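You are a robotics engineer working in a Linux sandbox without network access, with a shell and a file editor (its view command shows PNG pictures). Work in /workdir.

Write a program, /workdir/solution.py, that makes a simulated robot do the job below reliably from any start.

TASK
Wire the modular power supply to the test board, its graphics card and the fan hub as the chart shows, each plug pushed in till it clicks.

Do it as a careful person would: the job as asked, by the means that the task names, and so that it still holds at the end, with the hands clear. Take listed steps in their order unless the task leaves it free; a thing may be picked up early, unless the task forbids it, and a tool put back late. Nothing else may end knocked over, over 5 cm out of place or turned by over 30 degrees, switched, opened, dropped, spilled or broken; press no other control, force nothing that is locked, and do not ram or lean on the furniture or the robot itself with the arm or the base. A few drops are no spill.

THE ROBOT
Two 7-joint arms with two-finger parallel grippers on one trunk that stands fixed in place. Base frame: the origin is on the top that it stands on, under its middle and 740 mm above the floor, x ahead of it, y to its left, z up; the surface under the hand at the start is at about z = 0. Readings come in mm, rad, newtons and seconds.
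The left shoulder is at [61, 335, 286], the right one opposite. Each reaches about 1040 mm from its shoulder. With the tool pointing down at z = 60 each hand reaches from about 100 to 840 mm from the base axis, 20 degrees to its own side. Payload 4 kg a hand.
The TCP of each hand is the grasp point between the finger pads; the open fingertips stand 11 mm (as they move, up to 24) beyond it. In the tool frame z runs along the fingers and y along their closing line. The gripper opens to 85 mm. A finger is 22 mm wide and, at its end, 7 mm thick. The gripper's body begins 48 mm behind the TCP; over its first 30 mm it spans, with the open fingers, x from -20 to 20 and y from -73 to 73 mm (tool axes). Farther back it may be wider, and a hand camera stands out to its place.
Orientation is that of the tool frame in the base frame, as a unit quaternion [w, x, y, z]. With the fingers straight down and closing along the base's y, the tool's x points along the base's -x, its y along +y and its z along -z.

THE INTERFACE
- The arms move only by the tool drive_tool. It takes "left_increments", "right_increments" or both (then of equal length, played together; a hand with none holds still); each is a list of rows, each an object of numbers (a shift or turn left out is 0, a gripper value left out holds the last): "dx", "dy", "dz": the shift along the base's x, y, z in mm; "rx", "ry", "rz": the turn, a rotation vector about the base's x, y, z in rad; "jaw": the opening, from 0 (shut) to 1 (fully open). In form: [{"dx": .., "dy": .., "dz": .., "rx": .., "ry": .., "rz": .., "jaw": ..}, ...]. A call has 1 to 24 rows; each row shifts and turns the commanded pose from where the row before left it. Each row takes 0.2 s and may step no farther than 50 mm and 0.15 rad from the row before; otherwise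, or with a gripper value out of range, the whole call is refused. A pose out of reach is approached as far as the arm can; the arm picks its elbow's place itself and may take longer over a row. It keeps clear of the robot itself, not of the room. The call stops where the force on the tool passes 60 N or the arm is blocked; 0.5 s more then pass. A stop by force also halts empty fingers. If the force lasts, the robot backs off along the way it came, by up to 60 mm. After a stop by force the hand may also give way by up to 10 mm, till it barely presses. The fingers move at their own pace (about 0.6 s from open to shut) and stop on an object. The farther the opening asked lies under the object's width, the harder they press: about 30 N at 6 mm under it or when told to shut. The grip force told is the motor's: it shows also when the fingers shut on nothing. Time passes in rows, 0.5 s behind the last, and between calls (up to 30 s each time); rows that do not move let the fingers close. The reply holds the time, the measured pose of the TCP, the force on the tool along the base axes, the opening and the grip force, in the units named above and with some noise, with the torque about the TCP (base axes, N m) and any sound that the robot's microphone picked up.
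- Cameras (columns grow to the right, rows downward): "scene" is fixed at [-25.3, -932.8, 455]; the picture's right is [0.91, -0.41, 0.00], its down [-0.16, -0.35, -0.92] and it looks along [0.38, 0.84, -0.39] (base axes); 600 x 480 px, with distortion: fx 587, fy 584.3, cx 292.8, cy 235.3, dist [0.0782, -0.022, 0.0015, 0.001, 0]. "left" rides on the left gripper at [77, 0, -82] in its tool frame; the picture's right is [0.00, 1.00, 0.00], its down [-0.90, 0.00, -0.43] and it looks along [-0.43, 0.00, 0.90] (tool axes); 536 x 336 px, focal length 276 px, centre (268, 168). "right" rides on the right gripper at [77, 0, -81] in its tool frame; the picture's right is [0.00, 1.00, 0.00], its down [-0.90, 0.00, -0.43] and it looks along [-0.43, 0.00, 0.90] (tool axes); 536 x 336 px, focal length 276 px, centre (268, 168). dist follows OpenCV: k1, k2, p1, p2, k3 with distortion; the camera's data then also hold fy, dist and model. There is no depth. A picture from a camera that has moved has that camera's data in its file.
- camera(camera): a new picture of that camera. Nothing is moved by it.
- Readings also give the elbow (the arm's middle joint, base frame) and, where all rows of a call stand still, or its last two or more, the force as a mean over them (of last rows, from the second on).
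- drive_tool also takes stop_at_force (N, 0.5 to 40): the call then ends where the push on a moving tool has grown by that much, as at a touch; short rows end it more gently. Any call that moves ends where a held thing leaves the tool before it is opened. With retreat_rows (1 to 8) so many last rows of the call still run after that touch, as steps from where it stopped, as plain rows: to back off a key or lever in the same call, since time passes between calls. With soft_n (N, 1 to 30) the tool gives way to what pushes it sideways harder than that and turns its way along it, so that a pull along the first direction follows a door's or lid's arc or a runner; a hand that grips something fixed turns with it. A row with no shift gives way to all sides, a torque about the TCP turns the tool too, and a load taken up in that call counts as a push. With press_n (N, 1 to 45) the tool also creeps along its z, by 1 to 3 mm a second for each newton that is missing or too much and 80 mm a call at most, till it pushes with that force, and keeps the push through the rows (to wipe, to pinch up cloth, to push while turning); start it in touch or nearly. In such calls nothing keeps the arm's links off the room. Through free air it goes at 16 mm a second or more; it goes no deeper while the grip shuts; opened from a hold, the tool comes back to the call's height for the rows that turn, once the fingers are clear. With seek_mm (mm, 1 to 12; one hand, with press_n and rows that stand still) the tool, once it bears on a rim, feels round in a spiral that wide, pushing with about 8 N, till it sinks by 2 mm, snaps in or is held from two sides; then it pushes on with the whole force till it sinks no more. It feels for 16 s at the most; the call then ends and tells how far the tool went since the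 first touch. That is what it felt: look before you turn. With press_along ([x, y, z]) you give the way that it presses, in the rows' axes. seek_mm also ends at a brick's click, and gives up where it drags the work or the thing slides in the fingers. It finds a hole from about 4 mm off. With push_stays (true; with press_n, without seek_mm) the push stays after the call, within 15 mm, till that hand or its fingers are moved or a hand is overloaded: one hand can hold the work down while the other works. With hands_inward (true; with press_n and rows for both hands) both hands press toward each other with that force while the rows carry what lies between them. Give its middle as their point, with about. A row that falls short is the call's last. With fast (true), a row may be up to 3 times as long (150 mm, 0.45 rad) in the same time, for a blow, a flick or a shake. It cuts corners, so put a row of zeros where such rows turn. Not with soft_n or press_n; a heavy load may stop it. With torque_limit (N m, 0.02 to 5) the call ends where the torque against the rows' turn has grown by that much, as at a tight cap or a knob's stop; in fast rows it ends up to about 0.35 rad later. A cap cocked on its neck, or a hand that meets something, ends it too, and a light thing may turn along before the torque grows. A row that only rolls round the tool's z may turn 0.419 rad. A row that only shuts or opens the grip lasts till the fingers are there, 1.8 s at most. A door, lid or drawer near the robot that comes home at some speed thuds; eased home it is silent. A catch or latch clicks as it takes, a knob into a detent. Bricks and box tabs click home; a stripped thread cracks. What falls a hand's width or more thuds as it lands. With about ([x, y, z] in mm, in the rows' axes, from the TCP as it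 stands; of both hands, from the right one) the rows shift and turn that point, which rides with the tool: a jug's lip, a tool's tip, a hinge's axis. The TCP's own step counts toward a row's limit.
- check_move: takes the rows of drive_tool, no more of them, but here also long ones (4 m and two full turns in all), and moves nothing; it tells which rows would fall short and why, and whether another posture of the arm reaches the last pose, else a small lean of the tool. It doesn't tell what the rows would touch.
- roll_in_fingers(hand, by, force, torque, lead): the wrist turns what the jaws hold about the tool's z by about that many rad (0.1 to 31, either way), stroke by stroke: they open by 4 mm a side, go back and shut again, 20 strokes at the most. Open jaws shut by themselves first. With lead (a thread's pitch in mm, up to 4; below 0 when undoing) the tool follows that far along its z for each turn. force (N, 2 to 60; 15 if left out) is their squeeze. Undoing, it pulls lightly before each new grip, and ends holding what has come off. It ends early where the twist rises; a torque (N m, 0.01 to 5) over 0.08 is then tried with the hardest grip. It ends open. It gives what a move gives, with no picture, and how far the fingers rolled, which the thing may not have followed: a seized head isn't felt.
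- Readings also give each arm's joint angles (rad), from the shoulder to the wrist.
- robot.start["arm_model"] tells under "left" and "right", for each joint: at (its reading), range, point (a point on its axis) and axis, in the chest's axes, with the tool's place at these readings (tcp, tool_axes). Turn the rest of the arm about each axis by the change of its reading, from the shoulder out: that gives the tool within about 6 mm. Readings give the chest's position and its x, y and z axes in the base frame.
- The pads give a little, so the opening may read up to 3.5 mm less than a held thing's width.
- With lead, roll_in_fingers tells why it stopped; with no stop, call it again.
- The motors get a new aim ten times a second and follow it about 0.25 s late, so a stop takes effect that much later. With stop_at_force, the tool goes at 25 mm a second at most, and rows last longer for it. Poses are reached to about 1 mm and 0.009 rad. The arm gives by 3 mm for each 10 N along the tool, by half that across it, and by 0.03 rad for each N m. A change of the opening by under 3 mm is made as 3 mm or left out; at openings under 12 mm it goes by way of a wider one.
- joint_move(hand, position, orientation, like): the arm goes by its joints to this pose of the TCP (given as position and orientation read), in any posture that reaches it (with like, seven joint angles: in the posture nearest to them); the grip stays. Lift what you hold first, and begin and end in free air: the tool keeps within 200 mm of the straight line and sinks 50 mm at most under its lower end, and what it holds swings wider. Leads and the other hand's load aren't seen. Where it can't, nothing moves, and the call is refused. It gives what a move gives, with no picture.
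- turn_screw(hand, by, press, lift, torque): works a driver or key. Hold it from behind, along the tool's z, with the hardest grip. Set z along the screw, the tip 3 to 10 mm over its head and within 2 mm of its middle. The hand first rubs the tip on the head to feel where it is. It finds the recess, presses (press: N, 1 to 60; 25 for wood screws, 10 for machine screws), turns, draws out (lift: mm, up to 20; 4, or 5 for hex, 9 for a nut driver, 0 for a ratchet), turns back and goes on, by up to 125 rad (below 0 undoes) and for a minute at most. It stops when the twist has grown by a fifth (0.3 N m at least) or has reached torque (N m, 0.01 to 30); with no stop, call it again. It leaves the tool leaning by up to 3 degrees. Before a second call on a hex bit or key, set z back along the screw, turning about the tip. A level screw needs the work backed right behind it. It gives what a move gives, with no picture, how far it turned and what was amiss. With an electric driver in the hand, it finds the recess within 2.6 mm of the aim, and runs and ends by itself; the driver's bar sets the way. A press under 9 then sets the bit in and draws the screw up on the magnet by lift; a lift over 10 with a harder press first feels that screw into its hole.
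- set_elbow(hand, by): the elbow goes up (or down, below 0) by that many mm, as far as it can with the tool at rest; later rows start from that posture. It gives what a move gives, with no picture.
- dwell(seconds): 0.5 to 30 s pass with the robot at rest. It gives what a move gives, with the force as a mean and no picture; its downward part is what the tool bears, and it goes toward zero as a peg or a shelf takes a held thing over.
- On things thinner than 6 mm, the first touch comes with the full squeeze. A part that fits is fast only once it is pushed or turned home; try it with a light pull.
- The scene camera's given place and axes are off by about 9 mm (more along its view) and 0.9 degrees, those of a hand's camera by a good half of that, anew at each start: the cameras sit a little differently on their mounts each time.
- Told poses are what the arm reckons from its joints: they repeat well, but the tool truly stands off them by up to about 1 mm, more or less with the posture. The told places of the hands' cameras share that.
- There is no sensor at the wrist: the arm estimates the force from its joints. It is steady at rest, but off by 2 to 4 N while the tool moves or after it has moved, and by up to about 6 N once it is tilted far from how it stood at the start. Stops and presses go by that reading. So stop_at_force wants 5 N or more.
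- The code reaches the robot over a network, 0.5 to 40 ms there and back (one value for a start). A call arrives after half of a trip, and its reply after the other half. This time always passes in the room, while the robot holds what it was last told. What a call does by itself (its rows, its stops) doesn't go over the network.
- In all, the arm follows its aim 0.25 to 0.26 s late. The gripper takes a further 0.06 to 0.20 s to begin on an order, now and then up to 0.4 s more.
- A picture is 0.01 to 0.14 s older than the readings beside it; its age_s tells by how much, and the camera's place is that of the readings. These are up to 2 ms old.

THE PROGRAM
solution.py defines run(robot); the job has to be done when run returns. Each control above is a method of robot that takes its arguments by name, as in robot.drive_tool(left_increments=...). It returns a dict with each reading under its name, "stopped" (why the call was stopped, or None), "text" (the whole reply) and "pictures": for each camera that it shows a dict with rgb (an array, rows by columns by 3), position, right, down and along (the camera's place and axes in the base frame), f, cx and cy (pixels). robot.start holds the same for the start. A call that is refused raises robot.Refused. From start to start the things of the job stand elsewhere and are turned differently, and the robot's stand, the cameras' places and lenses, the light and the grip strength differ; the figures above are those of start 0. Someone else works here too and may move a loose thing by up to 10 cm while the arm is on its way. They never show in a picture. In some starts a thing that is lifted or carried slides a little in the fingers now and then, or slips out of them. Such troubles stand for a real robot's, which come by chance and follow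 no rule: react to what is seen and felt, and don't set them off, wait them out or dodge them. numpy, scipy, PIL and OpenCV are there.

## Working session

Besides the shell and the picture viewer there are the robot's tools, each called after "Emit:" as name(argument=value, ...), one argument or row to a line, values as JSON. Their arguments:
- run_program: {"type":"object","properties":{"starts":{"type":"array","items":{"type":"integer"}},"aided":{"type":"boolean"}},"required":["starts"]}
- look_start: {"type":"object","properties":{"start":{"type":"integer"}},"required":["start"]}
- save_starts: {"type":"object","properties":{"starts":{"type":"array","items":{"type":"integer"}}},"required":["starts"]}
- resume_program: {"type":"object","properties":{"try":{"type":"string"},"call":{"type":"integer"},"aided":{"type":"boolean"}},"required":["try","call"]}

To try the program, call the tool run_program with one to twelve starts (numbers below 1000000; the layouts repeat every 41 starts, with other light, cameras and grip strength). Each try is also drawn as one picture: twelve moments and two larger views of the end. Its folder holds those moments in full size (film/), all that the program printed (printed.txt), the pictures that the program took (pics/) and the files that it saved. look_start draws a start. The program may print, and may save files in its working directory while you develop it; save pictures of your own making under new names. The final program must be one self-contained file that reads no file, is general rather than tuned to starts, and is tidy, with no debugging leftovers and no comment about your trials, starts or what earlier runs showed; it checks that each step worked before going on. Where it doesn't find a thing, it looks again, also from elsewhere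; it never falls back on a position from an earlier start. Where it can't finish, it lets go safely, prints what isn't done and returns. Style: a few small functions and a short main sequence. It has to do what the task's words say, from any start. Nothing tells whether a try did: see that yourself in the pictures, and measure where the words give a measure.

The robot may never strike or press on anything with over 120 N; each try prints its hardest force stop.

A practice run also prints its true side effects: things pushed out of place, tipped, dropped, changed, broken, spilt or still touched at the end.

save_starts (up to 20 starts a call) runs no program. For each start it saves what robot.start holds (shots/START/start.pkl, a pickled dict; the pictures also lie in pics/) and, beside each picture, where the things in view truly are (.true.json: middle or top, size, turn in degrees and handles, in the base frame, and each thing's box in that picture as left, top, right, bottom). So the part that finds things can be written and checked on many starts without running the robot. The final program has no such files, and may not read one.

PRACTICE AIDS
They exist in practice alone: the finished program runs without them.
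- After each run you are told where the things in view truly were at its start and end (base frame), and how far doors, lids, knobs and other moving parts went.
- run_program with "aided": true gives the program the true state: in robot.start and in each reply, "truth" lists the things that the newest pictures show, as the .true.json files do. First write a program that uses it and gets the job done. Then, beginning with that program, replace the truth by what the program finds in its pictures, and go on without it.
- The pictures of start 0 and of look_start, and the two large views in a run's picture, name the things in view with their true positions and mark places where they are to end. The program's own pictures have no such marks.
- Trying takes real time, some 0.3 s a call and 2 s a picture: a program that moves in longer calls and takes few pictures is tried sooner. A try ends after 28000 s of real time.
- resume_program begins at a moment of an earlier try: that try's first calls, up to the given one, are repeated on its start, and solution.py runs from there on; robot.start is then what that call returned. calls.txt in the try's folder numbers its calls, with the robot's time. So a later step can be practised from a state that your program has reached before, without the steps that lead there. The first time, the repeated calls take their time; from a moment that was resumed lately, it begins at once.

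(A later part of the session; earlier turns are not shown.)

```bash
cd /workdir; cat p7_plan.py
```

```text
# ---------------------------------------------------------------- choosing grips and ways

PLAY = 7
HALF_TURN = pose(axes=turn('z', 180))


def leaning(lean, roll=0):
    """A tool that points down at a plug's latch, leant towards its lead and rolled about it."""
    return pose(axes=turn('XYX', roll, -lean, 180))


def finger_points(width):
    """Points on the fingers, both shut on that width and open around it."""
    pad = [(x, y, z) for x in (-11, -5.5, 0, 5.5, 11) for y in (0.5, PLAY + 7) for z in (0, 7, 16, 27)]
    link = [(x * side, PLAY + y, z) for side in (-1, 1) for x, y, z in ((8, 15, 9), (8, 15, 22), (14, 22, 38), (14, 0, 38), (14, 24, 52))]
    return np.array([(x, side * (width / 2 + y), tip(width) - z) for x, y, z in pad + link for side in (-1, 1)])


def grip_table(colour, kind):
    """Tool poses in a plug's frame that hold it by the sides of its body, by the sides of its nose, or flat by its nose and latch."""
    half, nose, stiff = WIDTH[colour] / 2, NOSE[colour], colour == 'black'
    (rear, front), high, width, frame = {'body': ((-13, 0), 5, 2 * half, pose()), 'nose': ((2, 9.5), nose, 2 * half - 2.8, pose()),
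                                         'flat': ((2, 8), 3.5, nose + 8.6, pose([0, 0, 4.3 - nose / 2], turn('x', 90)))}[kind]
    face = np.mgrid[rear + 0.25:front:0.5, 0:1, -high + 0.25:high:0.5].reshape(3, -1).T
    spared, table = np.mgrid[-28:2.1, 0:1, -high - 1:high + 1.1].reshape(3, -1).T, []
    for lean, aside, deep in itertools.product(range(-180, 180, 10), np.arange(-10.5, 11, 1.5), range(10)):
        G = ahead((rear + front) / 2) @ leaning(lean) @ pose([aside, 0, deep - tip(width)])
        under = lambda points, rim: ((np.abs((local := apply(inv(G), points))[:, 0]) < 11 - rim) & (local[:, 2] < tip(width) - rim)).sum() / 4
        area = under(face, 0.6)
        if area > 15 and (kind == 'body' or not under(spared, 0)):
            weak = (40 + 30 * stiff) / np.sqrt(area) + abs(aside) / 20 + 12 * stiff * max(0, 1 - abs(lean - 90) / 35)
            table.append(Record(pose=frame @ G, width=width, kind=kind, lean=lean, weak=weak))
    return table


GRIPS = {(colour, kind): grip_table(colour, kind) for colour in WIDTH for kind in ('body', 'nose', 'flat')}


def lead_grips(colour, P, lead, k):
    """Grips on the k-th point of a lead, and the pose that its plug takes when the lead runs straight from there."""
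    way, width = unit(lead[k - 1] - lead[k + 1]), WIRE[colour]
    side = unit(np.cross(UP, way))
    straight = pose(lead[k] + (23 + 10 * k) * way, Rot.align_vectors([way], [P[:3, 0]])[0].as_matrix() @ P[:3, :3])
    frame = inv(straight) @ pose(lead[k], np.c_[way, side, np.cross(way, side)])
    return [Record(pose=frame @ leaning(lean, roll) @ pose([0, 0, deep - tip(width)]), width=width, kind='lead', lean=lean, weak=k + 16 / deep + abs(roll) / 20)
            for lean in range(-45, 46, 15) for roll in (-20, 0, 20) for deep in (2, 4, 7, 11)], straight


def grip_costs(cell, grips, P, margin=0.4):
    """How badly each grip points or crowds the things around a plug at P."""
    tools, costs = P @ np.array([grip.pose for grip in grips]), np.full(len(grips), float(BLOCKED))
    some = tools[:, 2, 2] < margin / 20 - 0.32
    gaps = cell.clearance(apply(tools[some], finger_points(grips[0].width))).min(1)
    costs[some] = crowding(gaps - margin, 4) / 3 + BLOCKED * (gaps < margin) + 3 * (1 + tools[some, 2, 2])
    return costs


def blinds(grip):
    """Whether the hand's camera, with this grip, cannot see both the plug's nose and the socket before it."""
    x, _, z = apply(grip, [77., 0, -82])
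    return not 22 < abs(np.degrees(np.arctan2(-x, z)) % 360 - 90) < 85


def best_grips(cell, grips, *poses):
    """For each lean the grip that does best at all these poses of the plug, with the camera on either side."""
    costs, best = sum(grip_costs(cell, grips, P) for P in poses) + [grip.weak for grip in grips], {}
    for k in np.argsort(costs)[:(costs < BLOCKED).sum()]:
        best.setdefault(grips[k].lean, k)
    return [Record(**{**vars(grips[k]), 'pose': G, 'cost': costs[k] + 7 * (grips[k].kind == 'body' and blinds(G))})
            for k in list(best.values())[:10] for G in (grips[k].pose, grips[k].pose @ HALF_TURN)]


def rolled(P, offset, play):
    """The poses that jaws can roll a plug into by at most `play` degrees, if they meet its sides or, with an offset of 90 degrees, its faces."""
    roll = (np.degrees(np.arctan2(P[2, 1], P[2, 2])) + offset + 90) % 180 - 90
    if abs(P[2, 0]) > 0.85:
        return [P]
    return [P @ pose(axes=turn('x', jaws - roll)) for jaws in 3 * np.unique(np.round(np.clip([-18, 0, 18, roll * (abs(roll) > 18)], roll - play, roll + play) / 3)) if abs(jaws) < 62]


def route(cell, start, goal):
    """Plug poses from a start to a goal, over the things and the leads between them."""
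    for height in range(min(55 + 20 * len(cell.seated), 135), 220, 25):
        a, b = (raised(P, max(0, height - P[2, 3])) for P in (start, goal))
        if cell.clearance(np.linspace(a[:3, 3], b[:3, 3], 20)).min() > 30:
            break
    return np.array([P for P, after in ((a, start), (b, goal)) if P[2, 3] > after[2, 3] + 5] + [goal])


def approach(cell, P, socket):
    return np.array([P, *route(cell, P, socket @ ahead(-32)), socket])


def strain(job, poses):
    """A cost for plug poses that would pull at the lead's other end, given that the lead needs room to bend."""
    if job.anchor is None:
        return np.zeros(len(poses))
    bend = 7.5 * WIRE[job.colour]
    return crowding(LEAD[job.colour] + 10 - 2 * bend - norm(apply(poses, [-bend, 0, 0]) - apply(job.anchor, [-bend, 0, 0]), axis=-1), 70)


def poised(tool, gap):
    """Where a hand comes from to take something that lies: partly from behind and mostly from above."""
    return pose(gap * unit([0, 0, 2.] - tool[:3, 2])) @ tool


def hands_apart(first, second):
    """The gap between two hands with these grips on one plug."""
    balls = [apply(grip.pose, HAND_BALLS[:, :3]) for grip in (first, second)]
    fingers = apply(inv(first.pose) @ second.pose, finger_points(second.width))
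    return min((norm(balls[0][:, None] - balls[1], axis=-1) - HAND_BALLS[:, 3:] - HAND_BALLS[:, 3]).min() / 2,
               *(parts_gap(fingers, hand_parts(first.width + play)).min() for play in (0, 2 * PLAY)))


def socket_grips(cell, job):
    """The grips that suit the job's socket, each with the effort that it takes either arm to bring it there."""
    takes = best_grips(cell, GRIPS[job.colour, 'body'], job.socket)
    for take in takes:
        take.efforts = {arm: arm.plan([job.socket @ ahead(x) @ take.pose for x in (-32, 0)], None, [arm.other.rest])[0] for arm in cell.arms}
    return takes


def take_costs(job, taker, grip):
    """What it costs an arm to take a plug that is held by this grip with each of the grips that suit the socket."""
    gaps = np.array([hands_apart(grip, take) for take in job.takes])
    costs = [take.cost + take.efforts[taker] / (1 + (take.efforts[taker] < BLOCKED)) for take in job.takes]
    return costs + crowding(gaps - 1.5, 12 if grip.kind == 'lead' else 4) / 2 + BLOCKED * (gaps < 1.5)


def standoff(tool):
    """Where a hand waits before it takes a plug from the other one."""
    return tool @ pose([22, 0, -60])


def plan_direct(job, arm, grip, P, q):
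    """The cost of taking the held plug from P straight into the socket."""
    cost = grip_costs(arm.cell, [grip], job.socket @ ahead(-3), -3)[0]
    if grip.kind != 'body' or cost >= BLOCKED:
        return BLOCKED
    return cost + arm.plan(between(*approach(arm.cell, P, job.socket) @ grip.pose), q, [arm.other.rest])[0]


def plan_handover(job, giver, grip, P, q, tries=20):
    """The best place and grip for the other hand to take the plug over and bring it to the socket."""
    cell, taker, n = giver.cell, giver.other, 30000
    takes, best = take_costs(job, taker, grip), Record(cost=BLOCKED)
    if grip.kind == 'body' or takes.min() >= BLOCKED:
        return best
    which = random.choice(np.flatnonzero(takes < BLOCKED), n)
    twists = Rot.from_rotvec(random.normal(size=(n, 3)) * random.uniform(0.3, 1.3, (n, 1))) * Rot.from_rotvec(random.random((n, 1)) * change(P, job.socket)[1])
    places = pose((P[:3, 3] + job.socket[:3, 3]) / 2 * [1, 1, 0] + random.uniform([-160, -200, 90], [120, 200, 220], (n, 3)), twists.as_matrix() @ P[:3, :3])
    gives, tools = places @ grip.pose, places @ np.array([take.pose for take in job.takes])[which]
    detour = (angle(places, P) + angle(places, job.socket) - angle(P, job.socket)) * WIRE[job.colour]
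    costs = (takes[which] + detour / 3 + BLOCKED * (detour > 24) + strain(job, places)
             + sum(norm(places[:, :3, 3] - T[:3, 3], axis=1) for T in (P, job.socket)) / 100 + 2 * angle(P, job.socket)
             + 8 * (np.maximum(gives[:, 2, 2] + 0.7, 0) + np.maximum(tools[:, 2, 2] + 0.7, 0) + np.abs(tools[:, 2, 1]) / 2) + 6 * (tools[:, 2, 0] < 0))
    wrists = [apply(T, [0, 0, -HAND]) for T in (gives, tools)]
    costs += crowding((wrists[1] - wrists[0])[:, 1] * taker.side, 250) + sum(arm.stretch(wrist) for arm, wrist in zip((giver, taker), wrists))
    few = np.argsort(costs)[:3000]
    costs[few] += crowding(cell.clearance(places[few, :3, 3]) - 45, 50)
    for k in few[np.argsort(costs[few] + giver.roughly(gives[few]) + taker.roughly(standoff(tools[few])))[:tries]]:
        cost, chain = giver.plan(between(P @ grip.pose, *route(cell, P, places[k]) @ grip.pose), q, [taker.rest])
        if costs[k] + cost < best.cost:
            path = [standoff(tools[k]), tools[k]] + between(*approach(cell, places[k], job.socket) @ job.takes[which[k]].pose)
            more, postures = taker.plan(path, None, [chain[-1], chain[-1], giver.rest])
            if costs[k] + cost + more < best.cost:
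                best = Record(cost=costs[k] + cost + more, place=places[k], tool=tools[k], posture=postures[0])
    return best


def clutter(views, points):
    """The share of points that something loose lies on."""
    evidence, seen = np.array([view.glance('wire', points.reshape(-1, 3), 0) for view in views]).transpose(1, 0, 2)
    return np.clip(np.where(seen, evidence, 0.3).min(0), 0, 1).reshape(points.shape[:-1]).mean(-1)


def holds(cell, job, plug, views):
    """The ways to hold a plug: what the grip is for, the plug's pose once it is held, and the grips."""
    for P in rolled(plug, 90, 30):
        yield 'handover', P, best_grips(cell, GRIPS[job.colour, 'flat'], P)
    for P in rolled(plug, 0, 75 * NOSE[job.colour] / WIDTH[job.colour] * (job.colour != 'black')):
        yield 'socket', P, best_grips(cell, GRIPS[job.colour, 'body'], P, job.socket)
        yield 'handover', P, best_grips(cell, GRIPS[job.colour, 'nose'], P)
        yield 'table', P, best_grips(cell, GRIPS[job.colour, 'body'], P)[:6]
    lead = trace(cell, job.colour, views, plug)
    for k in range(1, min(len(lead) - 1, 7)):
        grips, P = lead_grips(job.colour, plug, lead, k)
        yield 'lead', P, best_grips(cell, grips, P)[:8]


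def pick_options(cell, job, plug, views):
    """The grips on a plug that either arm can reach, with their costs."""
    for use, P, grips in holds(cell, job, plug, views):
        onward = approach(cell, P, job.socket) if use == 'socket' else np.array([P, raised(P, 80)])
        for grip, arm in itertools.product(grips, cell.arms):
            tool = P @ grip.pose
            if arm.roughly(tool[None])[0] < BLOCKED:
                effort, chain = arm.plan([poised(tool, 60), tool] + between(*onward @ grip.pose), None, [arm.other.rest])
                landing = [(x, side * (grip.width / 2 + y), tip(grip.width)) for x in (-10, -5, 0, 5, 10) for y in (4, 9, 14) for side in (-1, 1)]
                cost = (grip.cost + 40 * clutter(views, apply(tool, landing)) + norm(change(plug, job.socket)[0]) / 8 + 25 * angle(P, plug)
                        + (use == 'socket') * (20 + WIDTH[job.colour] / 2) * abs(P[2, 0] - job.socket[2, 0])
                        + sum(4 + 10 * (way == (arm.name, grip.lean)) for kind, way in job.tried if kind == grip.kind))
                if effort < BLOCKED:
                    yield Record(use=use, cost=cost, effort=effort, arm=arm, grip=grip, plug=plug, held=P, postures=chain)


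def plan_pick(cell, job, plugs, views):
    """Which plug to take, with which hand, grip and posture."""
    options, best = [option for plug in plugs for option in pick_options(cell, job, plug, views)], Record(total=np.inf)
    stiff = 15 * (job.colour == 'black')
    for (use, extra), arm in itertools.product((('socket', 0), ('handover', 0), ('lead', 10 + stiff), ('table', 85)), cell.arms):
        for option in sorted((option for option in options if option.use == use and option.arm is arm), key=lambda option: option.cost + option.effort)[:5]:
            if option.cost + extra + 15 * (use in ('handover', 'lead')) < best.total:
                start = (job, arm, option.grip, option.held, option.postures[1])
                onward = 10 * (arm.side * job.home[1] < 0) if use == 'table' else plan_direct(*start) if use == 'socket' else plan_handover(*start).cost
                option.total = option.cost + option.effort / 2 + extra + onward
                print('  option', use, arm.name, option.grip.lean, option.grip.pose[:3, 0].round(1), round(option.grip.pose[0, 3]), round(option.cost, 1), round(option.effort, 1), round(option.total, 1))  # dbg
                best = min(best, option, key=lambda option: option.total)
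    if not options:
        raise Trouble(f'no hand can get at the {job.colour} plug')
    return best


def retake_costs(job, cell, places):
    """A rough cost of taking a plug from each place again, even if it comes to lie a little turned.

    For an upright socket it is taken by its nose, and best by the arm that its latch is to face."""
    level = pose(places[:, :3, 3] * [1, 1, 0] + [0, 0, 5.3], turn('z', np.degrees(np.arctan2(places[:, 1, 0], places[:, 0, 0]))))
    roomiest, upright = level[cell.clearance(level[:, :3, 3], table=False).argmax()], job.socket[2, 0] < -0.5
    grips = best_grips(cell, GRIPS[job.colour, 'nose'], roomiest) if upright else best_grips(cell, GRIPS[job.colour, 'body'], roomiest, job.socket)
    costs = [np.full(len(level), 70)]
    for grip in grips[:12]:
        turned = [level @ pose(axes=turn('z', yaw)) for yaw in (0, -8, 12)]
        fingers = [grip_costs(cell, [grip] * len(P), P) for P in turned]
        for arm in cell.arms:
            exact, *others = [arm.roughly(P @ grip.pose) + cost for P, cost in zip(turned, fingers)]
            onward = 40 * max(0, -arm.side * job.socket[1, 2]) if upright else arm.roughly((job.socket @ grip.pose)[None])
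            costs.append(exact + np.minimum(others, 30).sum(0) / 3 + onward + grip.cost / 2)
    return np.min(costs, 0) + 2 * angle(level, job.socket)


def plan_lay_down(job, arm):
    """Tool poses that bring the held plug to a free place on the table, where it is easy to take again.

    A stiff lead lets it lie only where it points away from the hinge, the point at which the lead bends."""
    cell, P, n = arm.cell, arm.plug, 30000
    tilts = random.uniform([0, -20, -180], [360, 50, 180], (n, 3)) * np.c_[np.ones(n), np.repeat(random.random((n, 1)) < 0.5, 2, 1)]
    places = pose(random.uniform(np.clip(P[:3, 3] - 280, [130, -540, 0], [600, 540, 0]), np.clip(P[:3, 3] + 280, [130, -540, 0], [600, 540, 0]), (n, 3)), turn('ZYX', *tilts.T))
    places[:, 2, 3] += 2 - apply(places, np.r_[CORNERS[job.colour], apply(arm.grip.pose, finger_points(arm.grip.width))])[..., 2].min(1)
    costs = (angle(places, P) * (WIRE[job.colour] / 6) ** 2 + norm(places[:, :3, 3] - job.home, axis=1) / 60 + 2 * strain(job, places) + 10 * norm(places[:, 2, :3] - UP, axis=1)
             + 10 * np.maximum((places @ arm.grip.pose)[:, 2, 2] + 0.7, 0) + 4 * crowding(cell.clearance(places[:, :3, 3], table=False) - 30, 50))
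    sway = (places[:, :3, 3] - job.hinge) * [1, 1, 0]
    costs += (WIRE[job.colour] / 6) ** 4 * (norm(places[:, :3, 0] - unit(sway), axis=1) + np.maximum(1 - norm(sway, axis=1) / 90, 0))
    places, costs = places[np.argsort(costs)[:1200]], np.sort(costs)[:1200]
    around = places[:, None, :3, 3] * [1, 1, 0] + np.mgrid[-45:46:15, -45:46:15, 3:4].reshape(3, -1).T
    costs += 50 * clutter(job.views, around) + arm.roughly(raised(places @ arm.grip.pose, 40)) + retake_costs(job, cell, places) / (1 + (job.colour != 'black'))
    ways = [np.array([*route(cell, P, raised(places[k], 15)), places[k]]) @ arm.grip.pose for k in np.argsort(costs)[:12]]
    efforts = [arm.plan(between(arm.tool, *way), arm.joints)[0] for way in ways]
    return ways[np.argmin(np.sort(costs)[:12] + efforts)]
```

```bash
cd /workdir; cat p8_act.py dbg.py x3.py
```

```text
# ---------------------------------------------------------------- handling plugs

WIRING = (('black', 'power supply'), ('black', 'test board'), ('blue', 'power supply'), ('blue', 'fan hub'),
          ('white', 'test board'), ('white', 'power supply'), ('red', 'test board'), ('red', 'power supply'))
ATTEMPTS = 4
SQUARE, ASKEW, DANGLING = np.array([[2.5, 0.7, 2.5, 1.5, 8, 1.5], [2.5, 1, 2.5, 8, 8, 8], [3, 8, 8, 15, 15, 15]])
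HOPS = [(0, 0), (0, 1.8), (0, -1.8), (0, 3.6), (0, -3.6)] + [(y, z) for z in (0, 1.8, -1.8) for y in (2, -2)] + [(0, 5.4), (0, -5.4)]


def depth(job, P):
    """How far a plug's nose reaches past the socket's rim."""
    return (inv(job.socket) @ P)[0, 3] + 9.5


def at_socket(job, P):
    return norm(change(P, job.socket)[0]) < 22 and angle(P, job.socket) < 0.7


def close_on(arm, grip, plug, held):
    """Shuts the jaws on a plug or its lead. They bring it to the pose `held`, unless they catch it by its edges."""
    extra = arm.jaws(0) - grip.width
    if not -4 - 3 * (grip.kind == 'flat') < extra < 4.5:
        arm.jaws(grip.width + 2 * PLAY)
        raise Trouble('the jaws missed the plug')
    doubt = DANGLING if grip.kind == 'lead' else ASKEW if extra > 0.9 else SQUARE
    arm.grip = Record(pose=inv(plug if doubt is ASKEW else held) @ arm.tool, width=arm.width, kind=grip.kind, doubt=doubt)


def release(arm):
    arm.jaws(arm.grip.width + 2 * PLAY)
    arm.grip = None


def check_hold(arm):
    if arm.width < max(arm.grip.width - 4.5, 1):
        raise Trouble('the plug slipped out of the fingers')


def gauge(job, arm, views, wider=1):
    """Corrects the grip by how the plug is seen to sit in the fingers."""
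    check_hold(arm)
    arm.grip.pose = inv(refit(job.colour, views, arm.plug, wider * arm.grip.doubt)) @ arm.tool


def pick(cell, job, plugs, views):
    """Takes one of the plugs, off the table or out of the socket. Returns the arm that holds it."""
    choice = plan_pick(cell, job, plugs, views)
    arm, grip, job.near, job.hinge = choice.arm, choice.grip, choice.plug[:3, 3], apply(choice.plug, [-100, 0, 0])
    print(' pick', choice.use, arm.name, grip.kind, grip.lean, round(grip.pose[0, 3]), six(choice.plug), round(choice.total))  # dbg
    job.tried.append((grip.kind, (arm.name, grip.lean)))
    arm.other.retire()
    arm.jaws(grip.width + 2 * PLAY)
    arm.reach(poised(choice.held @ grip.pose, 60), choice.postures[0])
    arm.shift(poised(choice.held @ grip.pose, 25))
    seen = refit(job.colour, views := [arm.see()], choice.plug, [0.8, 0.8, 0.4, 2, 2, 2])
    if np.dot(quality(PLUGS[job.colour], views, seen), [4, 1]) < -0.05:
        raise Trouble('the plug is no longer there')
    plug, held = (pose(change(choice.plug, seen)[0]) @ P for P in (choice.plug, choice.held))
    arm.shift(poised(held @ grip.pose, 15))
    arm.ease(held @ grip.pose)
    close_on(arm, grip, plug, held)
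    arm.shift(pose(-20 * job.socket[:3, 0] if at_socket(job, plug) else [0, 0, 25 + 25 * (grip.kind == 'lead')]) @ arm.tool, 10)
    check_hold(arm)
    if grip.kind == 'lead':
        gauge(job, arm, [arm.see()])
    return arm


def hand_over(job, giver):
    """Passes the plug to the other hand and returns that arm."""
    taker, plan = giver.other, plan_handover(job, giver, giver.grip, giver.plug, giver.joints, 150)
    if plan.cost >= BLOCKED:
        raise Trouble('the plug must be taken anew')
    print(' handover', round(plan.cost), six(plan.place))  # dbg
    giver.follow(*route(giver.cell, giver.plug, plan.place) @ giver.grip.pose)
    check_hold(giver)
    taker.jaws(WIDTH[job.colour] + 3 * PLAY)
    taker.reach(standoff(plan.tool), plan.posture)
    for gap in (25, 12):
        gauge(job, giver, [giver.see(), taker.see()])
        costs = take_costs(job, taker, giver.grip) + [15 * angle(giver.plug @ take.pose, plan.tool) for take in job.takes]
        if costs.min() >= BLOCKED:
            raise Trouble('the plug has turned in the fingers')
        take, P = job.takes[np.argmin(costs)], giver.plug
        taker.shift(P @ take.pose @ back(gap))
    print('  take', take.lean, take.pose[:3, 0].round(1), round(hands_apart(giver.grip, take), 1))  # dbg
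    away = P @ ahead(12 * (giver.grip.kind != 'lead')) @ giver.grip.pose @ back(20)
    taker.ease(P @ take.pose)
    close_on(taker, take, P, P)
    release(giver)
    giver.shift(away)
    giver.withdraw()
    giver.retire()
    check_hold(taker)
    return taker


def bring(job, arm):
    """Carries the held plug before its socket."""
    _, *way, last = approach(arm.cell, arm.plug, job.socket) @ arm.grip.pose
    arm.follow(*way, then=[last])


def line_up(job, arm, helped):
    """Measures how the held plug stands to the socket; if `helped`, also from the side with the other hand's camera."""
    socket, views = job.socket, [arm.see()]
    side = socket[:3, 1] * np.sign(socket[:3, 1] @ (arm.other.shoulder - socket[:3, 3]))
    if helped:
        with suppress(Trouble):
            views.append(arm.other.look(apply(socket, [(-38, 0, 0), (-26, 0, 0), (-10, 0, 0), (-1, 0, 0)]), 185, side + 0.2 * socket[:3, 2] + [0, 0, 0.35]))
    sockets = [locate_socket(job, arm, view) for view in views]
    job.socket = sockets[0]
    print('  sockets', *[six(inv(arm.cell.socket(job)) @ T)[:3] for T in sockets])  # dbg
    gauge(job, arm, [view.among(arm.cell.known(), job.socket @ inv(T)) for view, T in zip(views, sockets)], 1 + helped / 2)
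    note('ready', job.colour, arm.plug)  # dbg


def unload(arm, idle):
    """Gives way until the hand bears no more than `idle`."""
    for _ in range(8):
        if norm(arm.force - idle) < 4:
            break
        arm.drive([dict(zip(('dx', 'dy', 'dz'), (0.4 * (arm.force - idle)).tolist()))])


def clicked(job, arm):
    return arm.cell.heard('snap', job.since) > 0


def press(job, arm, forces, travel=8, **options):
    """Pushes towards the socket with one force after the other, until the click is heard or the hand has gone too far."""
    start = arm.tool
    for force in forces:
        if not clicked(job, arm) and norm(change(start, arm.tool)[0]) < travel:
            arm.drive([{}] * 7, press_n=force, press_along=job.socket[:3, 0].tolist(), **options)


def aim(job, arm, deep, y=0, z=0):
    """The tool's pose that puts the plug's nose so deep into the socket, at an offset across it."""
    return job.socket @ pose([deep - 9.5, y, z]) @ arm.grip.pose


def back_off(job, arm, deep):
    arm.shift(pose((deep - depth(job, arm.plug)) * job.socket[:3, 0]) @ arm.tool)


def enter(job, arm):
    """Feels for the socket's rim, and then for its mouth at small offsets. Tells whether the plug's nose went in."""
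    arm.shift(aim(job, arm, -9, 4.5))
    arm.shift(aim(job, arm, 8, 4.5), 1.5, 6)
    press(job, arm, [12])
    rim = depth(job, arm.plug)
    print(' rim', round(rim, 1))  # dbg
    for y, z in HOPS * int(abs(rim) < 8):
        check_hold(arm)
        if clicked(job, arm):
            break
        back_off(job, arm, rim - 6)
        for _ in range(2):
            arm.shift(aim(job, arm, rim - 2.5, y, z))
        press(job, arm, [12])
        print(' hop', y, z, round(depth(job, arm.plug) - rim, 1), (inv(job.socket) @ arm.plug)[1:3, 3].round(1))  # dbg
        if 1.5 < depth(job, arm.plug) - rim < 7.5:
            return True
    return clicked(job, arm)


def is_caught(job, arm):
    """Whether the plug's nose sticks in the socket, so that the hand cannot follow a nudge to either side."""
    check_hold(arm)
    places = []
    for nudge_by in (4, -8, 4):
        arm.drive([dict(zip(('dx', 'dy', 'dz'), (nudge_by / 3 * job.socket[:3, 1]).tolist()))] * 3)
        places.append(arm.tool[:3, 3] @ job.socket[:3, 1])
    print(' caught', round(np.ptp(places), 1))  # dbg
    return np.ptp(places) < 4.2


def push_from_behind(job, arm):
    """Pushes a plug that sticks in its socket home, with the corners of the fingers against the middle of its back."""
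    held, wide, rear = inv(job.socket) @ arm.tool, arm.grip.width, np.clip(depth(job, arm.plug), 3, 6) - 22.7
    width, lean = max(wide - 16, WIRE[job.colour] + 2), np.degrees(np.arctan2(held[0, 2], -held[2, 2]))
    tool = leaning(np.clip((lean + 90) % 360 - 90, 10, 170)) @ (HALF_TURN if held[1, 1] > 0 else pose())
    tool = pose([0, 0, 2 * np.sign(tool[2, 2])]) @ tool @ pose([-11 * np.sign(tool[0, 0]), 0, -tip(width)])
    release(arm)
    arm.shift(job.socket @ ahead(rear - 8) @ tool)
    arm.jaws(width)
    idle = arm.force
    arm.shift(job.socket @ ahead(rear - 5) @ tool)
    arm.shift(job.socket @ ahead(-11) @ tool, 1.5, 6)
    d = [(inv(job.socket) @ arm.tool @ inv(tool))[0, 3] + 22.7]  # dbg
    press(job, arm, (20, 27, 33, 39, 45, 45), 14, soft_n=3)
    print(' wedge', np.round(d + [(inv(job.socket) @ arm.tool @ inv(tool))[0, 3] + 22.7], 1), arm.cell.heard('snap', job.since))  # dbg
    unload(arm, idle)
    arm.jaws(wide + 2 * PLAY)


def insert(job, arm):
    """Finds the socket's mouth with the held plug and pushes the plug in till it clicks."""
    job.since = len(arm.cell.sounds)
    for helped in (False, True, True):
        line_up(job, arm, helped)
        idle = arm.force
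        if enter(job, arm):
            press(job, arm, (20, 26, 31), soft_n=3)
            print(' depth', round(depth(job, arm.plug), 1), clicked(job, arm))  # dbg
            unload(arm, idle)
            if clicked(job, arm) or is_caught(job, arm):
                break
        back_off(job, arm, -20)
        arm.shift(aim(job, arm, -20))
    else:
        raise Trouble('the plug did not find the socket')
    if clicked(job, arm):
        release(arm)
    else:
        push_from_behind(job, arm)
    if not clicked(job, arm):
        raise Trouble('the plug did not click')


def lay_down(job, arm):
    job.near = arm.plug[:3, 3]
    check_hold(arm)
    if at_socket(job, arm.plug):
        back_off(job, arm, -20)
    *way, last = plan_lay_down(job, arm)
    arm.follow(*way)
    job.near = arm.plug[:3, 3]
    print(' laid', six(last @ inv(arm.grip.pose)))  # dbg
    arm.shift(last, 3, 8)


def free_hands(cell, job):
    """Lays down what the hands still hold and brings the arms to their waiting places, the idle one first."""
    for arm in sorted(cell.arms, key=lambda arm: (arm.grip is not None, -arm.width)):
        if arm.grip:
            with suppress(Trouble):
                lay_down(job, arm)
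        for attempt in range(3):
            with suppress(Trouble):
                if arm.grip:
                    release(arm)
                if attempt or arm.room(apply(arm.tool, arm.fingers)).min() < 45 or arm.width < 10:
                    arm.jaws(max(arm.width, 25))
                    arm.withdraw()
                arm.retire()
                break


def connect(cell, job):
    """One attempt to put a plug of the job's lead into the job's socket."""
    job.views = measure_fixture(cell, job)
    job.socket = cell.socket(job)
    job.anchor = next((T for (_, colour), (T, _) in cell.seated.items() if colour == job.colour), None)
    job.takes = socket_grips(cell, job)
    stuck = plug_in_socket(job, job.views) if job.since else None
    if job.anchor is not None and job.attempts == 1:
        job.near = (job.home + job.anchor[:3, 3]) / 2 * [1, 1, 0]
    arm = pick(cell, job, *(find_plugs(cell, job) if stuck is None else ([stuck], job.views)))
    if plan_direct(job, arm, arm.grip, arm.plug, arm.joints) >= BLOCKED:
        arm = hand_over(job, arm)
    bring(job, arm)
    insert(job, arm)
    cell.seated[job.fixture, job.colour] = cell.socket(job), plug_parts(job.colour)
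    if job.colour == 'black' and job.anchor is not None:
        cell.keep_out.append((cell.things['power supply'][0], BLACK_LOOP))
    print(f'ok {job.colour[:3]}-{job.fixture[0]}')  # dbg


def find_popped(cell, jobs, count):
    """After plugs were heard coming out, looks into the jobs' sockets in turn till they are found."""
    for job in jobs:
        if count and (seat := cell.seated.pop((job.fixture, job.colour), None)):
            with suppress(Trouble):
                P = plug_in_socket(job, measure_fixture(cell, job))
                if P is None or depth(job, P) < 6:
                    print(f'the {job.colour} plug came out of the {job.fixture}')
                    count, job.near = count - 1, job.socket[:3, 3]
                    continue
            cell.seated[job.fixture, job.colour] = seat


def attempt(cell, job, jobs):
    since, job.attempts = len(cell.sounds), job.attempts + 1
    print(' JOB', job.colour, job.fixture, job.attempts - 1)  # dbg
    try:
        connect(cell, job)
    except Trouble as trouble:
        print(f'{job.colour} plug, {job.fixture}: {trouble}')
    free_hands(cell, job)
    find_popped(cell, sorted(jobs, key=lambda other: (other.colour != job.colour, other is not job, other.fixture != job.fixture)), cell.heard('pop', since))


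def run(robot):
    cell, jobs = Cell(robot), []
    for colour, fixture in WIRING:
        home = np.array([330., 300 if colour in ('white', 'red') else -300, 0])
        jobs.append(Record(colour=colour, fixture=fixture, home=home, near=home, tried=[], attempts=0, vain_searches=0, since=0))
    undone = lambda: [job for job in jobs if (job.fixture, job.colour) not in cell.seated]
    try:
        survey(cell)
        while job := next((job for job in undone() if job.attempts < ATTEMPTS), None):
            attempt(cell, job, jobs)
    except Trouble as trouble:
        print(trouble)
    for job in undone():
        print(f'Not done: the {job.colour} plug is not in the {job.fixture}.')

import re, pickle, time, traceback, warnings
warnings.filterwarnings('ignore')
class Logger:
    """development wrapper: logs each call, saves pictures with readings and truth"""
    def __init__(self, robot):
        self.r, self.start, self.Refused, self.last, self.n, self.k = robot, robot.start, robot.Refused, robot.start, 0, 0
        self.truth = robot.start.get('truth'); self.alltruth = {}; self.cell = None; self.notes = []
    def refresh(self, cam):
        self.camera(camera=cam); return ''
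    def record(self, name, kw, r):
        slim = lambda r: r and {k: v for k, v in r.items() if k not in ('pictures', 'arm_model', 'truth')}
        with open('calls.pkl', 'ab') as f: pickle.dump((self.k, name, kw, slim(self.last), slim(r)), f)
    def state(self):
        c = self.cell
        return c and dict(things=dict(c.things), seated=dict(c.seated), keep_out=list(c.keep_out), lens={a.name: a.lens for a in c.arms}, tint={a.name: a.tint for a in c.arms}, rest={a.name: a.rest for a in c.arms}, grip={a.name: a.grip for a in c.arms}, call=self.k)
    def __getattr__(self, name):
        def f(**kw):
            self.k += 1
            try:
                r = getattr(self.r, name)(**kw)
            except self.r.Refused as e:
                self.record(name, kw, None); print(f'    #{self.k} REFUSED', name, str(e)[:300]); raise
            if name != 'camera': self.record(name, kw, r)
            if name == 'camera':
                pickle.dump(dict(cam=kw['camera'], pic=r['pictures'][kw['camera']], reading={k: v for k, v in self.last.items() if k not in ('pictures', 'arm_model')}, truth=r.get('truth'), state=self.state()), open(f'snap_{self.n:03d}.pkl', 'wb'))
                self.truth = r.get('truth')
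                for nm in {t['name'] for t in self.truth or []}: self.alltruth[nm] = [t for t in self.truth if t['name'] == nm]
                print(f'    #{self.k} snap {self.n} {kw["camera"]}'); self.n += 1
                return r
            self.last = r
            h = kw.get('hand') or ('left' if 'left_increments' in kw else 'right')
            opts = {k: (np.round(v, 2).tolist() if k == 'press_along' else v) for k, v in kw.items() if k not in ('hand', 'position', 'orientation', 'like') and not k.endswith('increments')}
            extra = {k: v for k, v in r.items() if not k.startswith(('left', 'right', 'chest', 'stop', 'hardest')) and k not in ('t', 'text', 'pictures', 'truth')}
            if name == 'joint_move':
                print(f'    #{self.k} jm', h[0], r['t'], r[h + '_position'], 'e', round(float(norm(np.subtract(r[h + '_position'], kw['position']))), 1), 'q', np.round(r[h + '_joint angles'], 1).tolist(), 'dq', round(float(np.abs(np.subtract(r[h + '_joint angles'], kw['like'])).max()), 2), 'F', r[h + '_contact_force'], 'w', r[h + '_width'], (r['stopped'] or '')[:200], extra or '')
            else:
                print(f'    #{self.k} dr', h[0], r['t'], r[h + '_position'], 'F', r[h + '_contact_force'], 'T', r[h + '_ft_torque'], 'w', r[h + '_width'], r[h + '_gripper_force'], opts or '', (r['stopped'] or '')[:110], extra or '')
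            return r
        return f

def six(T): return np.r_[T[:3, 3], np.degrees(Rot.from_matrix(T[:3, :3]).as_rotvec())].round(1)
np.set_printoptions(suppress=True, precision=2, linewidth=200, legacy='1.25')
def note(what, colour, P, *more):
    ts = [t for t in LOG.truth or [] if t['name'].startswith(colour) and 'plug' in t['name']]
    c = apply(P, [-8.8, 0, 1.8]); txt = ''
    if ts:
        t = min(ts, key=lambda t: norm(c - t['centre']))
        txt = f"| truth-est {((t['centre'] - c) @ P[:3, :3]).round(1)} yaw {t['yaw'] + 90} tilt {t['tilt']} z {t['foot_top_z']}"
    ypr = Rot.from_matrix(P[:3, :3]).as_euler('ZYX', degrees=True).round().astype(int)
    print(' ', what, colour, P[:3, 3].round(1), ypr, *more, txt)
    LOG.notes.append((LOG.n - 1, what, colour, P)); pickle.dump(LOG.notes, open('notes.pkl', 'wb'))
_init = Cell.__init__
def _hook(self, robot):
    _init(self, robot); robot.cell = self
Cell.__init__ = _hook
def restore(robot, state):
    robot.start.setdefault('pictures', {}).update({n: dict(position=[0, 0, 0], right=[1, 0, 0], down=[0, 1, 0], along=[0, 0, 1]) for n in ('left', 'right')})
    cell = Cell(robot); cell.things, cell.seated, cell.keep_out = dict(state['things']), dict(state['seated']), list(state['keep_out'])
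    for a in cell.arms:
        a.lens, a.tint, a.rest, a.grip = state['lens'][a.name], state['tint'][a.name], state.get('rest', {}).get(a.name, a.joints), state.get('grip', {}).get(a.name)
    return cell
_run = run
def run(robot):
    global LOG
    import sys
    out = sys.stdout
    sys.stdout = open('log.txt', 'w', buffering=1)
    LOG = Logger(robot)
    try:
        _run(LOG)
    except Exception:
        print(traceback.format_exc())
    sys.stdout.close(); sys.stdout = out
    text = open('log.txt').read()
    print(text.count('\nok '), 'ok;', text.count("'pop"), 'pops;', '; '.join(re.sub(r'^(...)\w* plug, (.).*?: (the )?', r'\1-\2:', l)[:36] for l in text.split('\n') if l and not l.startswith((' ', 'ok', 'bench', 'Not')))[-300:])
_run0 = run
def run(robot):
    _run0(robot)
    cell = robot.cell
    print(' JOB end check')
    for colour, fixture in WIRING:
        job = Record(colour=colour, fixture=fixture); job.socket = cell.socket(job)
        seat = cell.seated.pop((fixture, colour), None)
        with suppress(Trouble):
            plug_in_socket(job, measure_fixture(cell, job))
        if seat: cell.seated[fixture, colour] = seat
    for arm in cell.arms:
        with suppress(Trouble):
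            arm.retire()
```

```bash
cd /workdir; cat lg2.sh at.sh f.sh; cat ov.py ms.py; for s in 0 3 9 10; do echo "== $s"; ./lg2.sh 024_start$s; done
```

```text
#!/bin/bash
grep -E '^ (pick|depth|laid|JOB|handover|hop|wedge|rim|caught)|^  (ready|in sock)|^[a-zA-Z]|'"'pop" runs/$1/log.txt | sed -E 's/^  ready [a-z]+ \[[^]]*\] \[[^]]*\] +\| truth-est/  rdy/; s/ z \[.*//; s/^ +(#[0-9]+).*pop.*/ POP\1/; s/ +/ /g; s/pick ([a-z]+) ([a-z])[a-z]+ ([a-z]+ -?[0-9]+) -?[0-9]+ \[.*\]/\1 \2 \3/; s/(handover [0-9]+) .*/\1/; s/ hop [-0-9.]+ [-0-9.]+ ([-0-9.]+) \[.*/~\1/; s/ yaw / y/; s/ tilt / t/; s/\.0 t/ t/; s/^(...)[a-z]* plug, (.)[a-z ]*: (the )?/XX \1-\2 /; s/ in socket\? ([-0-9.]+) \[ *([-0-9.]+).*/ in?\1,\2/; s/laid \[ *([-0-9]+)[.0-9]* ([-0-9]+).*/laid \1 \2/; s/True/T/; s/False/F/; s/depth /d/' | awk '/^ JOB/{printf "\n"; next} /^~/{printf "%s", $0; next} {printf " |%s", substr($0,1,60)}' | sed 's/| /|/g; s/\[ /[/g'; echo
#!/bin/bash
# at.sh RUN "JOB text" from-pattern [to-pattern] [width]
awk -v j=" JOB $2" 'index($0,j)==1{f=1;next} /^ JOB/{f=0} f' runs/$1/log.txt | grep -v '^  option' | sed -n "/$3/,/${4:-NEVER}/p" | sed -E "s/, 'press_along': \[[^]]*\]//; s/stopped in row ([0-9]+) \((left|right) hand\): /STOP\1 /; s/the force on the tool changed by as much as was asked[^{]*/touch/; s/^ +//; s/, /,/g; s/ T \[[^]]*\]//; s/ q \[[^]]*\]//; s/'//g; s/ +/ /g; s/stop_at_force/saf/" | cut -c1-${5:-150}
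f () 
{ 
    awk -v j=" JOB $2" 'index($0,j)==1{f=1;next} /^ JOB/{f=0} f' runs/024_start$1/log.txt | awk '/ snap /{n=$3} /^  (plug|refit|ready|take)|^ (pick|hand|laid)|^[a-z]/{print n, $0}' | sed -E 's/ +/ /g; s/truth-est//; s/ z \[.*//; s/\[ /[/g' | cut -c1-170
}
# ov.py RUN "[snaps]" cols [half] [scale]: crops round the latest refit/plug estimate with overlay
import sys
exec(open('/workdir/lib.py').read())
run=sys.argv[1]; ns=eval(sys.argv[2]); cols=int(sys.argv[3]); half=int(sys.argv[4]) if len(sys.argv)>4 else 60; s=float(sys.argv[5]) if len(sys.argv)>5 else 3
N=pickle.load(open(f'runs/{run}/notes.pkl','rb')); ims=[]
for n in ns:
    k=next(k for k in N if k[0]>=n and k[1] in('refit','plug')); sn=snap(run,n); v=rview(sn)
    im=draw(v,[(PLUGS[k[2]],k[3])] if len(sys.argv)<=6 else [],apply(k[3],[-3.,0,0]),half,s); cv2.putText(im,str(n),(3,14),0,.5,(255,255,0),1); ims.append(im)
mont(ims,cols,'/workdir/v/a.png')
import sys
exec(open('/workdir/lib.py').read())
run=sys.argv[1]; ns=eval(sys.argv[2]); cols=int(sys.argv[3]); sc=float(sys.argv[4]) if len(sys.argv)>4 else 1
ims=[]
for n in ns:
    im=(255*(snap(run,n)['pic']['rgb']/255.)**0.75).astype(np.uint8); im=cv2.resize(im,None,fx=sc,fy=sc,interpolation=cv2.INTER_AREA)
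    cv2.putText(im,str(n),(3,14),0,.5,(255,255,0),1); ims.append(im)
mont(ims,cols,'/workdir/v/a.png')
== 0
 |bench [463.3 -190.4 0. 0. 0. 1.4] [0.27 0.56]
 |socket r body 0 42 |rdy [-0.1 0.3 -0. ] y0 t92 |rim -0.6~2.8 |d8.9 T |ok bla-p
 |handover r nose 0 80 |handover 35 |rdy [-0.7 -0.4 0.8] y-90 t0 |rim 0.0~3.7 |d9.1 T |ok bla-t
 |socket r body 0 41 |rdy [0.4 1. -0.2] y0 t87 |rim -0.5~4.9 |d8.7 T |ok blu-p
 |handover r nose 0 65 |handover 22 |rdy [-1.4 0. 0.2] y0 t2 |rim -4.4~7.6~4.7 |d0.6 F |caught 6.5 |rdy [-1.7 -0.6 0.4] y0 t5 |rim 1.1~3.0 |d10.2 T |ok blu-f
 |handover l nose 0 45 |handover 21 |rdy [-0. 0.9 -1. ] y0 t3 |rim -0.5~3.1 |d9.6 T |ok whi-t
 |lead l lead 30 78 |handover 18 |XX whi-p jaws missed the plug |laid 410 163
 |socket l body -10 56 |rdy [0.7 0.1 0.2] y0 t87 |rim -1.2~3.4 |d8.3 T |ok whi-p
 |handover l nose 0 77 |handover 22 |rdy [-1. -0.1 0.4] y180 t2 |rim 0.5~-0.3~0.1~3.6 |d9.6 T |ok red-t
 |handover r flat 20 175 |XX red-p plug must be taken anew |laid 325 208
 |lead r lead 15 102 |XX red-p plug must be taken anew |laid 312 204
 |socket l body 0 76 |rdy [-1.1 -0. -0.8] y178 t98 |rim 1.8~0.4~0.1~0.9~0.5~2.0 |d3.9 F |caught 0.9 |wedge [11.7 23.9] 0 |XX red-p plug did not click
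 |in?-0.92,0.1 |XX red-p no loose red plug was found |Not done: the red plug is not in the power supply.
 |in?0.36,-0.3 |in?0.15,0.2 |in?0.71,-1.1 |in?0.7,-0.7 |in?0.46,-0.4 |in?0.23,-0.2 |in?0.45,-2.6 |in?-0.82,-0.
== 3
 |bench [461.2 -92.6 -0. 0. 0. 0.8] [0.32 0.44]
 |socket r body 0 40 |rdy [-0.2 0.3 -0.2] y0 t91 |rim -0.6~1.4~0.0~-0.1~-0.1~0.2~0.5~5.7 |d10.4 T |ok bla-p
 |handover r nose 0 72 |handover 30 |XX bla-t something is in the way of the left hand |laid 393 -244
 |XX bla-t left hand cannot look there
 |XX bla-t left hand cannot look there
 |handover r nose -10 86 |handover 27 |rdy [-0.7 0.1 0.1] y-90 t1 |rim -0.0~9.0 |d9.0 T |ok bla-t
 |socket l body -10 49 |rdy [-0.2 -0.3 -0.2] y0 t90 |rim 3.7~-0.2~4.1 |d13.0 T |ok blu-p
 |handover l nose 0 67 |handover 24 |rdy [-1. -0.7 0.2] y1 t1 |rim 0.4~4.9 |d9.4 T |ok blu-f
 |handover l nose 0 45 |handover 21 |rdy [0.2 0.5 0.5] y1 t1 |rim 0.3~3.8 |d9.3 T |ok whi-t
 |socket l body 0 65 |rdy [1.4 0.1 -0.6] y0 t89 |rim -1.2~4.4 |d8.1 T |ok whi-p
 |handover l nose 0 79 |handover 23 |rdy [-0.1 -0.8 1.4] y180 t3 |rim 0.4~3.7 |d9.1 T |ok red-t
 |lead r lead 15 92 |handover 20 |rdy [-4.9 -0.6 2.1] y188 t87 |rim 4.0~0.2~1.7 |d5.9 F |caught 0.4 |wedge [1.9 2.4] 0 |XX red-p plug did not click
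 |in?0.13,-7.3 |socket r body -20 11 |rdy [-1.8 0.2 1.7] y82 t96 |rim 0.3~-0.0~2.3 |d3.5 F |caught 0.6 |wedge [2.3 2.3] 0 |XX red-p plug did not click
 |in?-0.43,-7. |XX red-p no loose red plug was found
 |in?-0.5,-0.4 |lead l lead 0 44 |handover 20 |rdy [-0.7 -0.3 -3.3] y266 t81 |rim -0.4~0.8~1.3~0.7~3.8 |d4.4 F |caught 0.3 |wedge [12. 22.2] 0 |XX red-p plug did not click |Not done: the red plug is not in the power supply.
 |in?0.73,-0.8 |in?0.08,0.3 |in?-0.23,-1.1 |in?0.63,-0.5 |in?0.7,-0.7 |in?0.77,-1.1 |in?-0.46,-1.4 |in?-0.89,0.3
== 9
 |bench [414.6 -193.9 -0. 0. 0. 0.6] [0.32 0.46]
 |socket l body 0 42 |XX bla-p no free way for the left arm
 |socket l body -10 52 |rdy [0. -0.2 -0.3] y-1 t91 |rim -1.5~1.2~0.3~0.5~0.7~1.9 |d6.2 F |caught 0.2 |wedge [0.3 3.4] 1 |ok bla-p
 |socket l body 60 106 |XX bla-t left arm did not get there: None
 |handover r nose -50 103 |handover 56 |rdy [4.8 1. -13. ] y-89 t40 |rim -1.3~0.0~0.2~0.5~0.6~1.3~1.6 |d3.6 F |caught 8.3 |rdy [9.7 0.4 -16.9] y-89 t58 |rim -19.7 |rdy [9.1 -0.8 -13.8] y270 t85 |rim -18.8 |XX bla-t plug did not find the socket
 |in?-0.64,-1. |XX bla-t no loose black plug was found
 |in?-0.49,-0.1 |handover r nose 20 100 |handover 57 |XX bla-t right arm did not get there: stopped (right hand): 
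 |socket r body -10 51 |rdy [-0.4 0.7 -0.4] y1 t87 |rim 0.5~3.8 |d10.4 T |ok blu-p
 |handover r nose 0 69 |handover 22 |rdy [-0.2 0.1 -0.1] y0 t2 |rim 0.3~4.4 |d9.5 T |ok blu-f
 |handover r nose 0 61 |handover 25 |rdy [-0.6 0.2 0.5] y-1 t4 |rim 0.2~2.9 |d11.9 T |ok whi-t
 |lead r lead 45 77 |handover 22 |rdy [-6.6 0.9 2.3] y181 t67 |rim 9.1 |rdy [2.6 1.3 8.4] y181 t48 |rim 0.6~1.0~0.9~1.1~-0.7~-0.2~-0.8~0.4~-0.6~-0.5~-0.6~0.1~-0.4~-1.0 |rdy [2.6 0.9 0.5] y178 t45 |rim -0.3~0.3~1.4~0.1~1.8 |d2.3 F |caught 1.4 |wedge [11.9 25.5] 0 |XX whi-p plug did not click
 |in?-0.65,-0.3 |XX whi-p no loose white plug was found
 |in?-0.57,-0. |XX whi-p no loose white plug was found
 |in?-0.45,0.1 |handover l nose -170 67 |handover 38 |rdy [0.6 0.6 -0.8] y-2 t88 |rim -3.8~0.1~0.4~3.9 |d6.5 T |ok whi-p
 |handover l nose 0 74 |handover 22 |rdy [-2. -1. 2.] y180 t4 |rim 1.0~8.6 |d9.6 T |ok red-t
 |lead r lead 15 95 |handover 23 |rdy [-4.8 -4. 11.4] y1 t88 |rim 6.2~0.1~10.0~-0.0~10.4~8.7~8.9~8.9~9.7~9.3~8.5~8.6~10.7~0.1 |rdy [13.3 -3.5 1.7] y-1 t92 |rim -8.8 |rdy [22.8 -3.4 1. ] y-1 t86 |rim -19.4 |XX red-p plug did not find the socket |laid 242 -272
 |in?-0.73,-0.1 |XX red-p no loose red plug was found
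 |in?-0.87,-0.6 |handover r flat -20 45 |handover 19 |rdy [-0.4 -0.2 -0.2] y-1 t91 |rim -0.4~4.4 |d8.5 T |ok red-p |Not done: the black plug is not in the test board.
 |in?0.53,-1.5 |in?-0.61,-0. |in?0.52,-1. |in?0.74,-0.6 |in?0.48,-2. |in?1.05,-1.5 |in?0.42,-0.2 |in?0.81,-0.5
== 10
 |bench [511.2 -143.3 0. 0. 0. 0.3] [0.4 0.47]
 |socket r body 0 35 |rdy [-0.4 -2. -0.1] y0 t89 |rim 0.0~2.9 |d10.1 T |ok bla-p
 |handover r nose 0 77 |handover 28 |XX bla-t left arm did not get there: stopped (left hand): th
 |handover r nose 0 100 |handover 43 |rdy [3.4 -0.8 -3.2] y269 t11 |rim -8.8 |rdy [-1.6 0.7 -0.6] y270 t4 |rim 1.9~-0.1~2.6 |d5.9 F |caught 0.9 |POP#278 |wedge [10.2 12.5] 0 |XX bla-t plug did not click |in?-0.64,-4.3 |the black plug came out of the power supply
 |in?-0.68,0.2 |handover r flat -180 76 |XX bla-p jaws missed the plug
 |in?-0.71,-1.5 |lead l lead 45 75 |XX bla-p something is in the way of the left hand
 |in?-0.57,-0.7 |socket r body 10 42 |rdy [3.3 -1.1 -2.7] y-2 t100 |rim -2.3~-0.2~0.5~0.2~1.3~0.7~1.2~0.6~3.4 |d12.7 T |ok bla-p
 |in?-0.45,0.2 |XX bla-t no loose black plug was found
 |in?-0.52,-0.4 |XX bla-t no loose black plug was found
 |socket r body 0 46 |rdy [1.2 -0.1 -0.5] y0 t88 |rim -0.7~4.3 |d8.3 T |ok blu-p
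 |handover r nose 0 65 |handover 21 |rdy [1.3 0.5 -0.5] y0 t3 |rim -1.3~3.5 |d8.8 T |ok blu-f
 |handover l nose 0 47 |handover 21 |rdy [0. -2.1 1.2] y0 t4 |rim -0.2~4.6 |d9.0 T |ok whi-t
 |socket l body 10 63 |rdy [0.4 0.4 -0.3] y1 t86 |rim -0.2~2.6 |d9.9 T |ok whi-p
 |handover r nose 0 74 |XX red-t plug must be taken anew
 |handover l nose -10 81 |handover 25 |rdy [0.2 0.6 -0.6] y180 t3 |rim 0.0~0.2~3.7 |d9.1 T |ok red-t
 |handover r flat 20 93 |handover 32 |rdy [0.9 -0.1 -2.8] y-2 t90 |rim -1.3~0.5~4.2 |d7.6 T |ok red-p |Not done: the black plug is not in the test board.
 |in?0.43,-2.3 |in?-0.5,-1.3 |in?0.14,-0.2 |in?0.64,-2.2 |in?0.05,-2. |in?0.65,0.5 |in?0.37,0. |in?0.81,0.1
```

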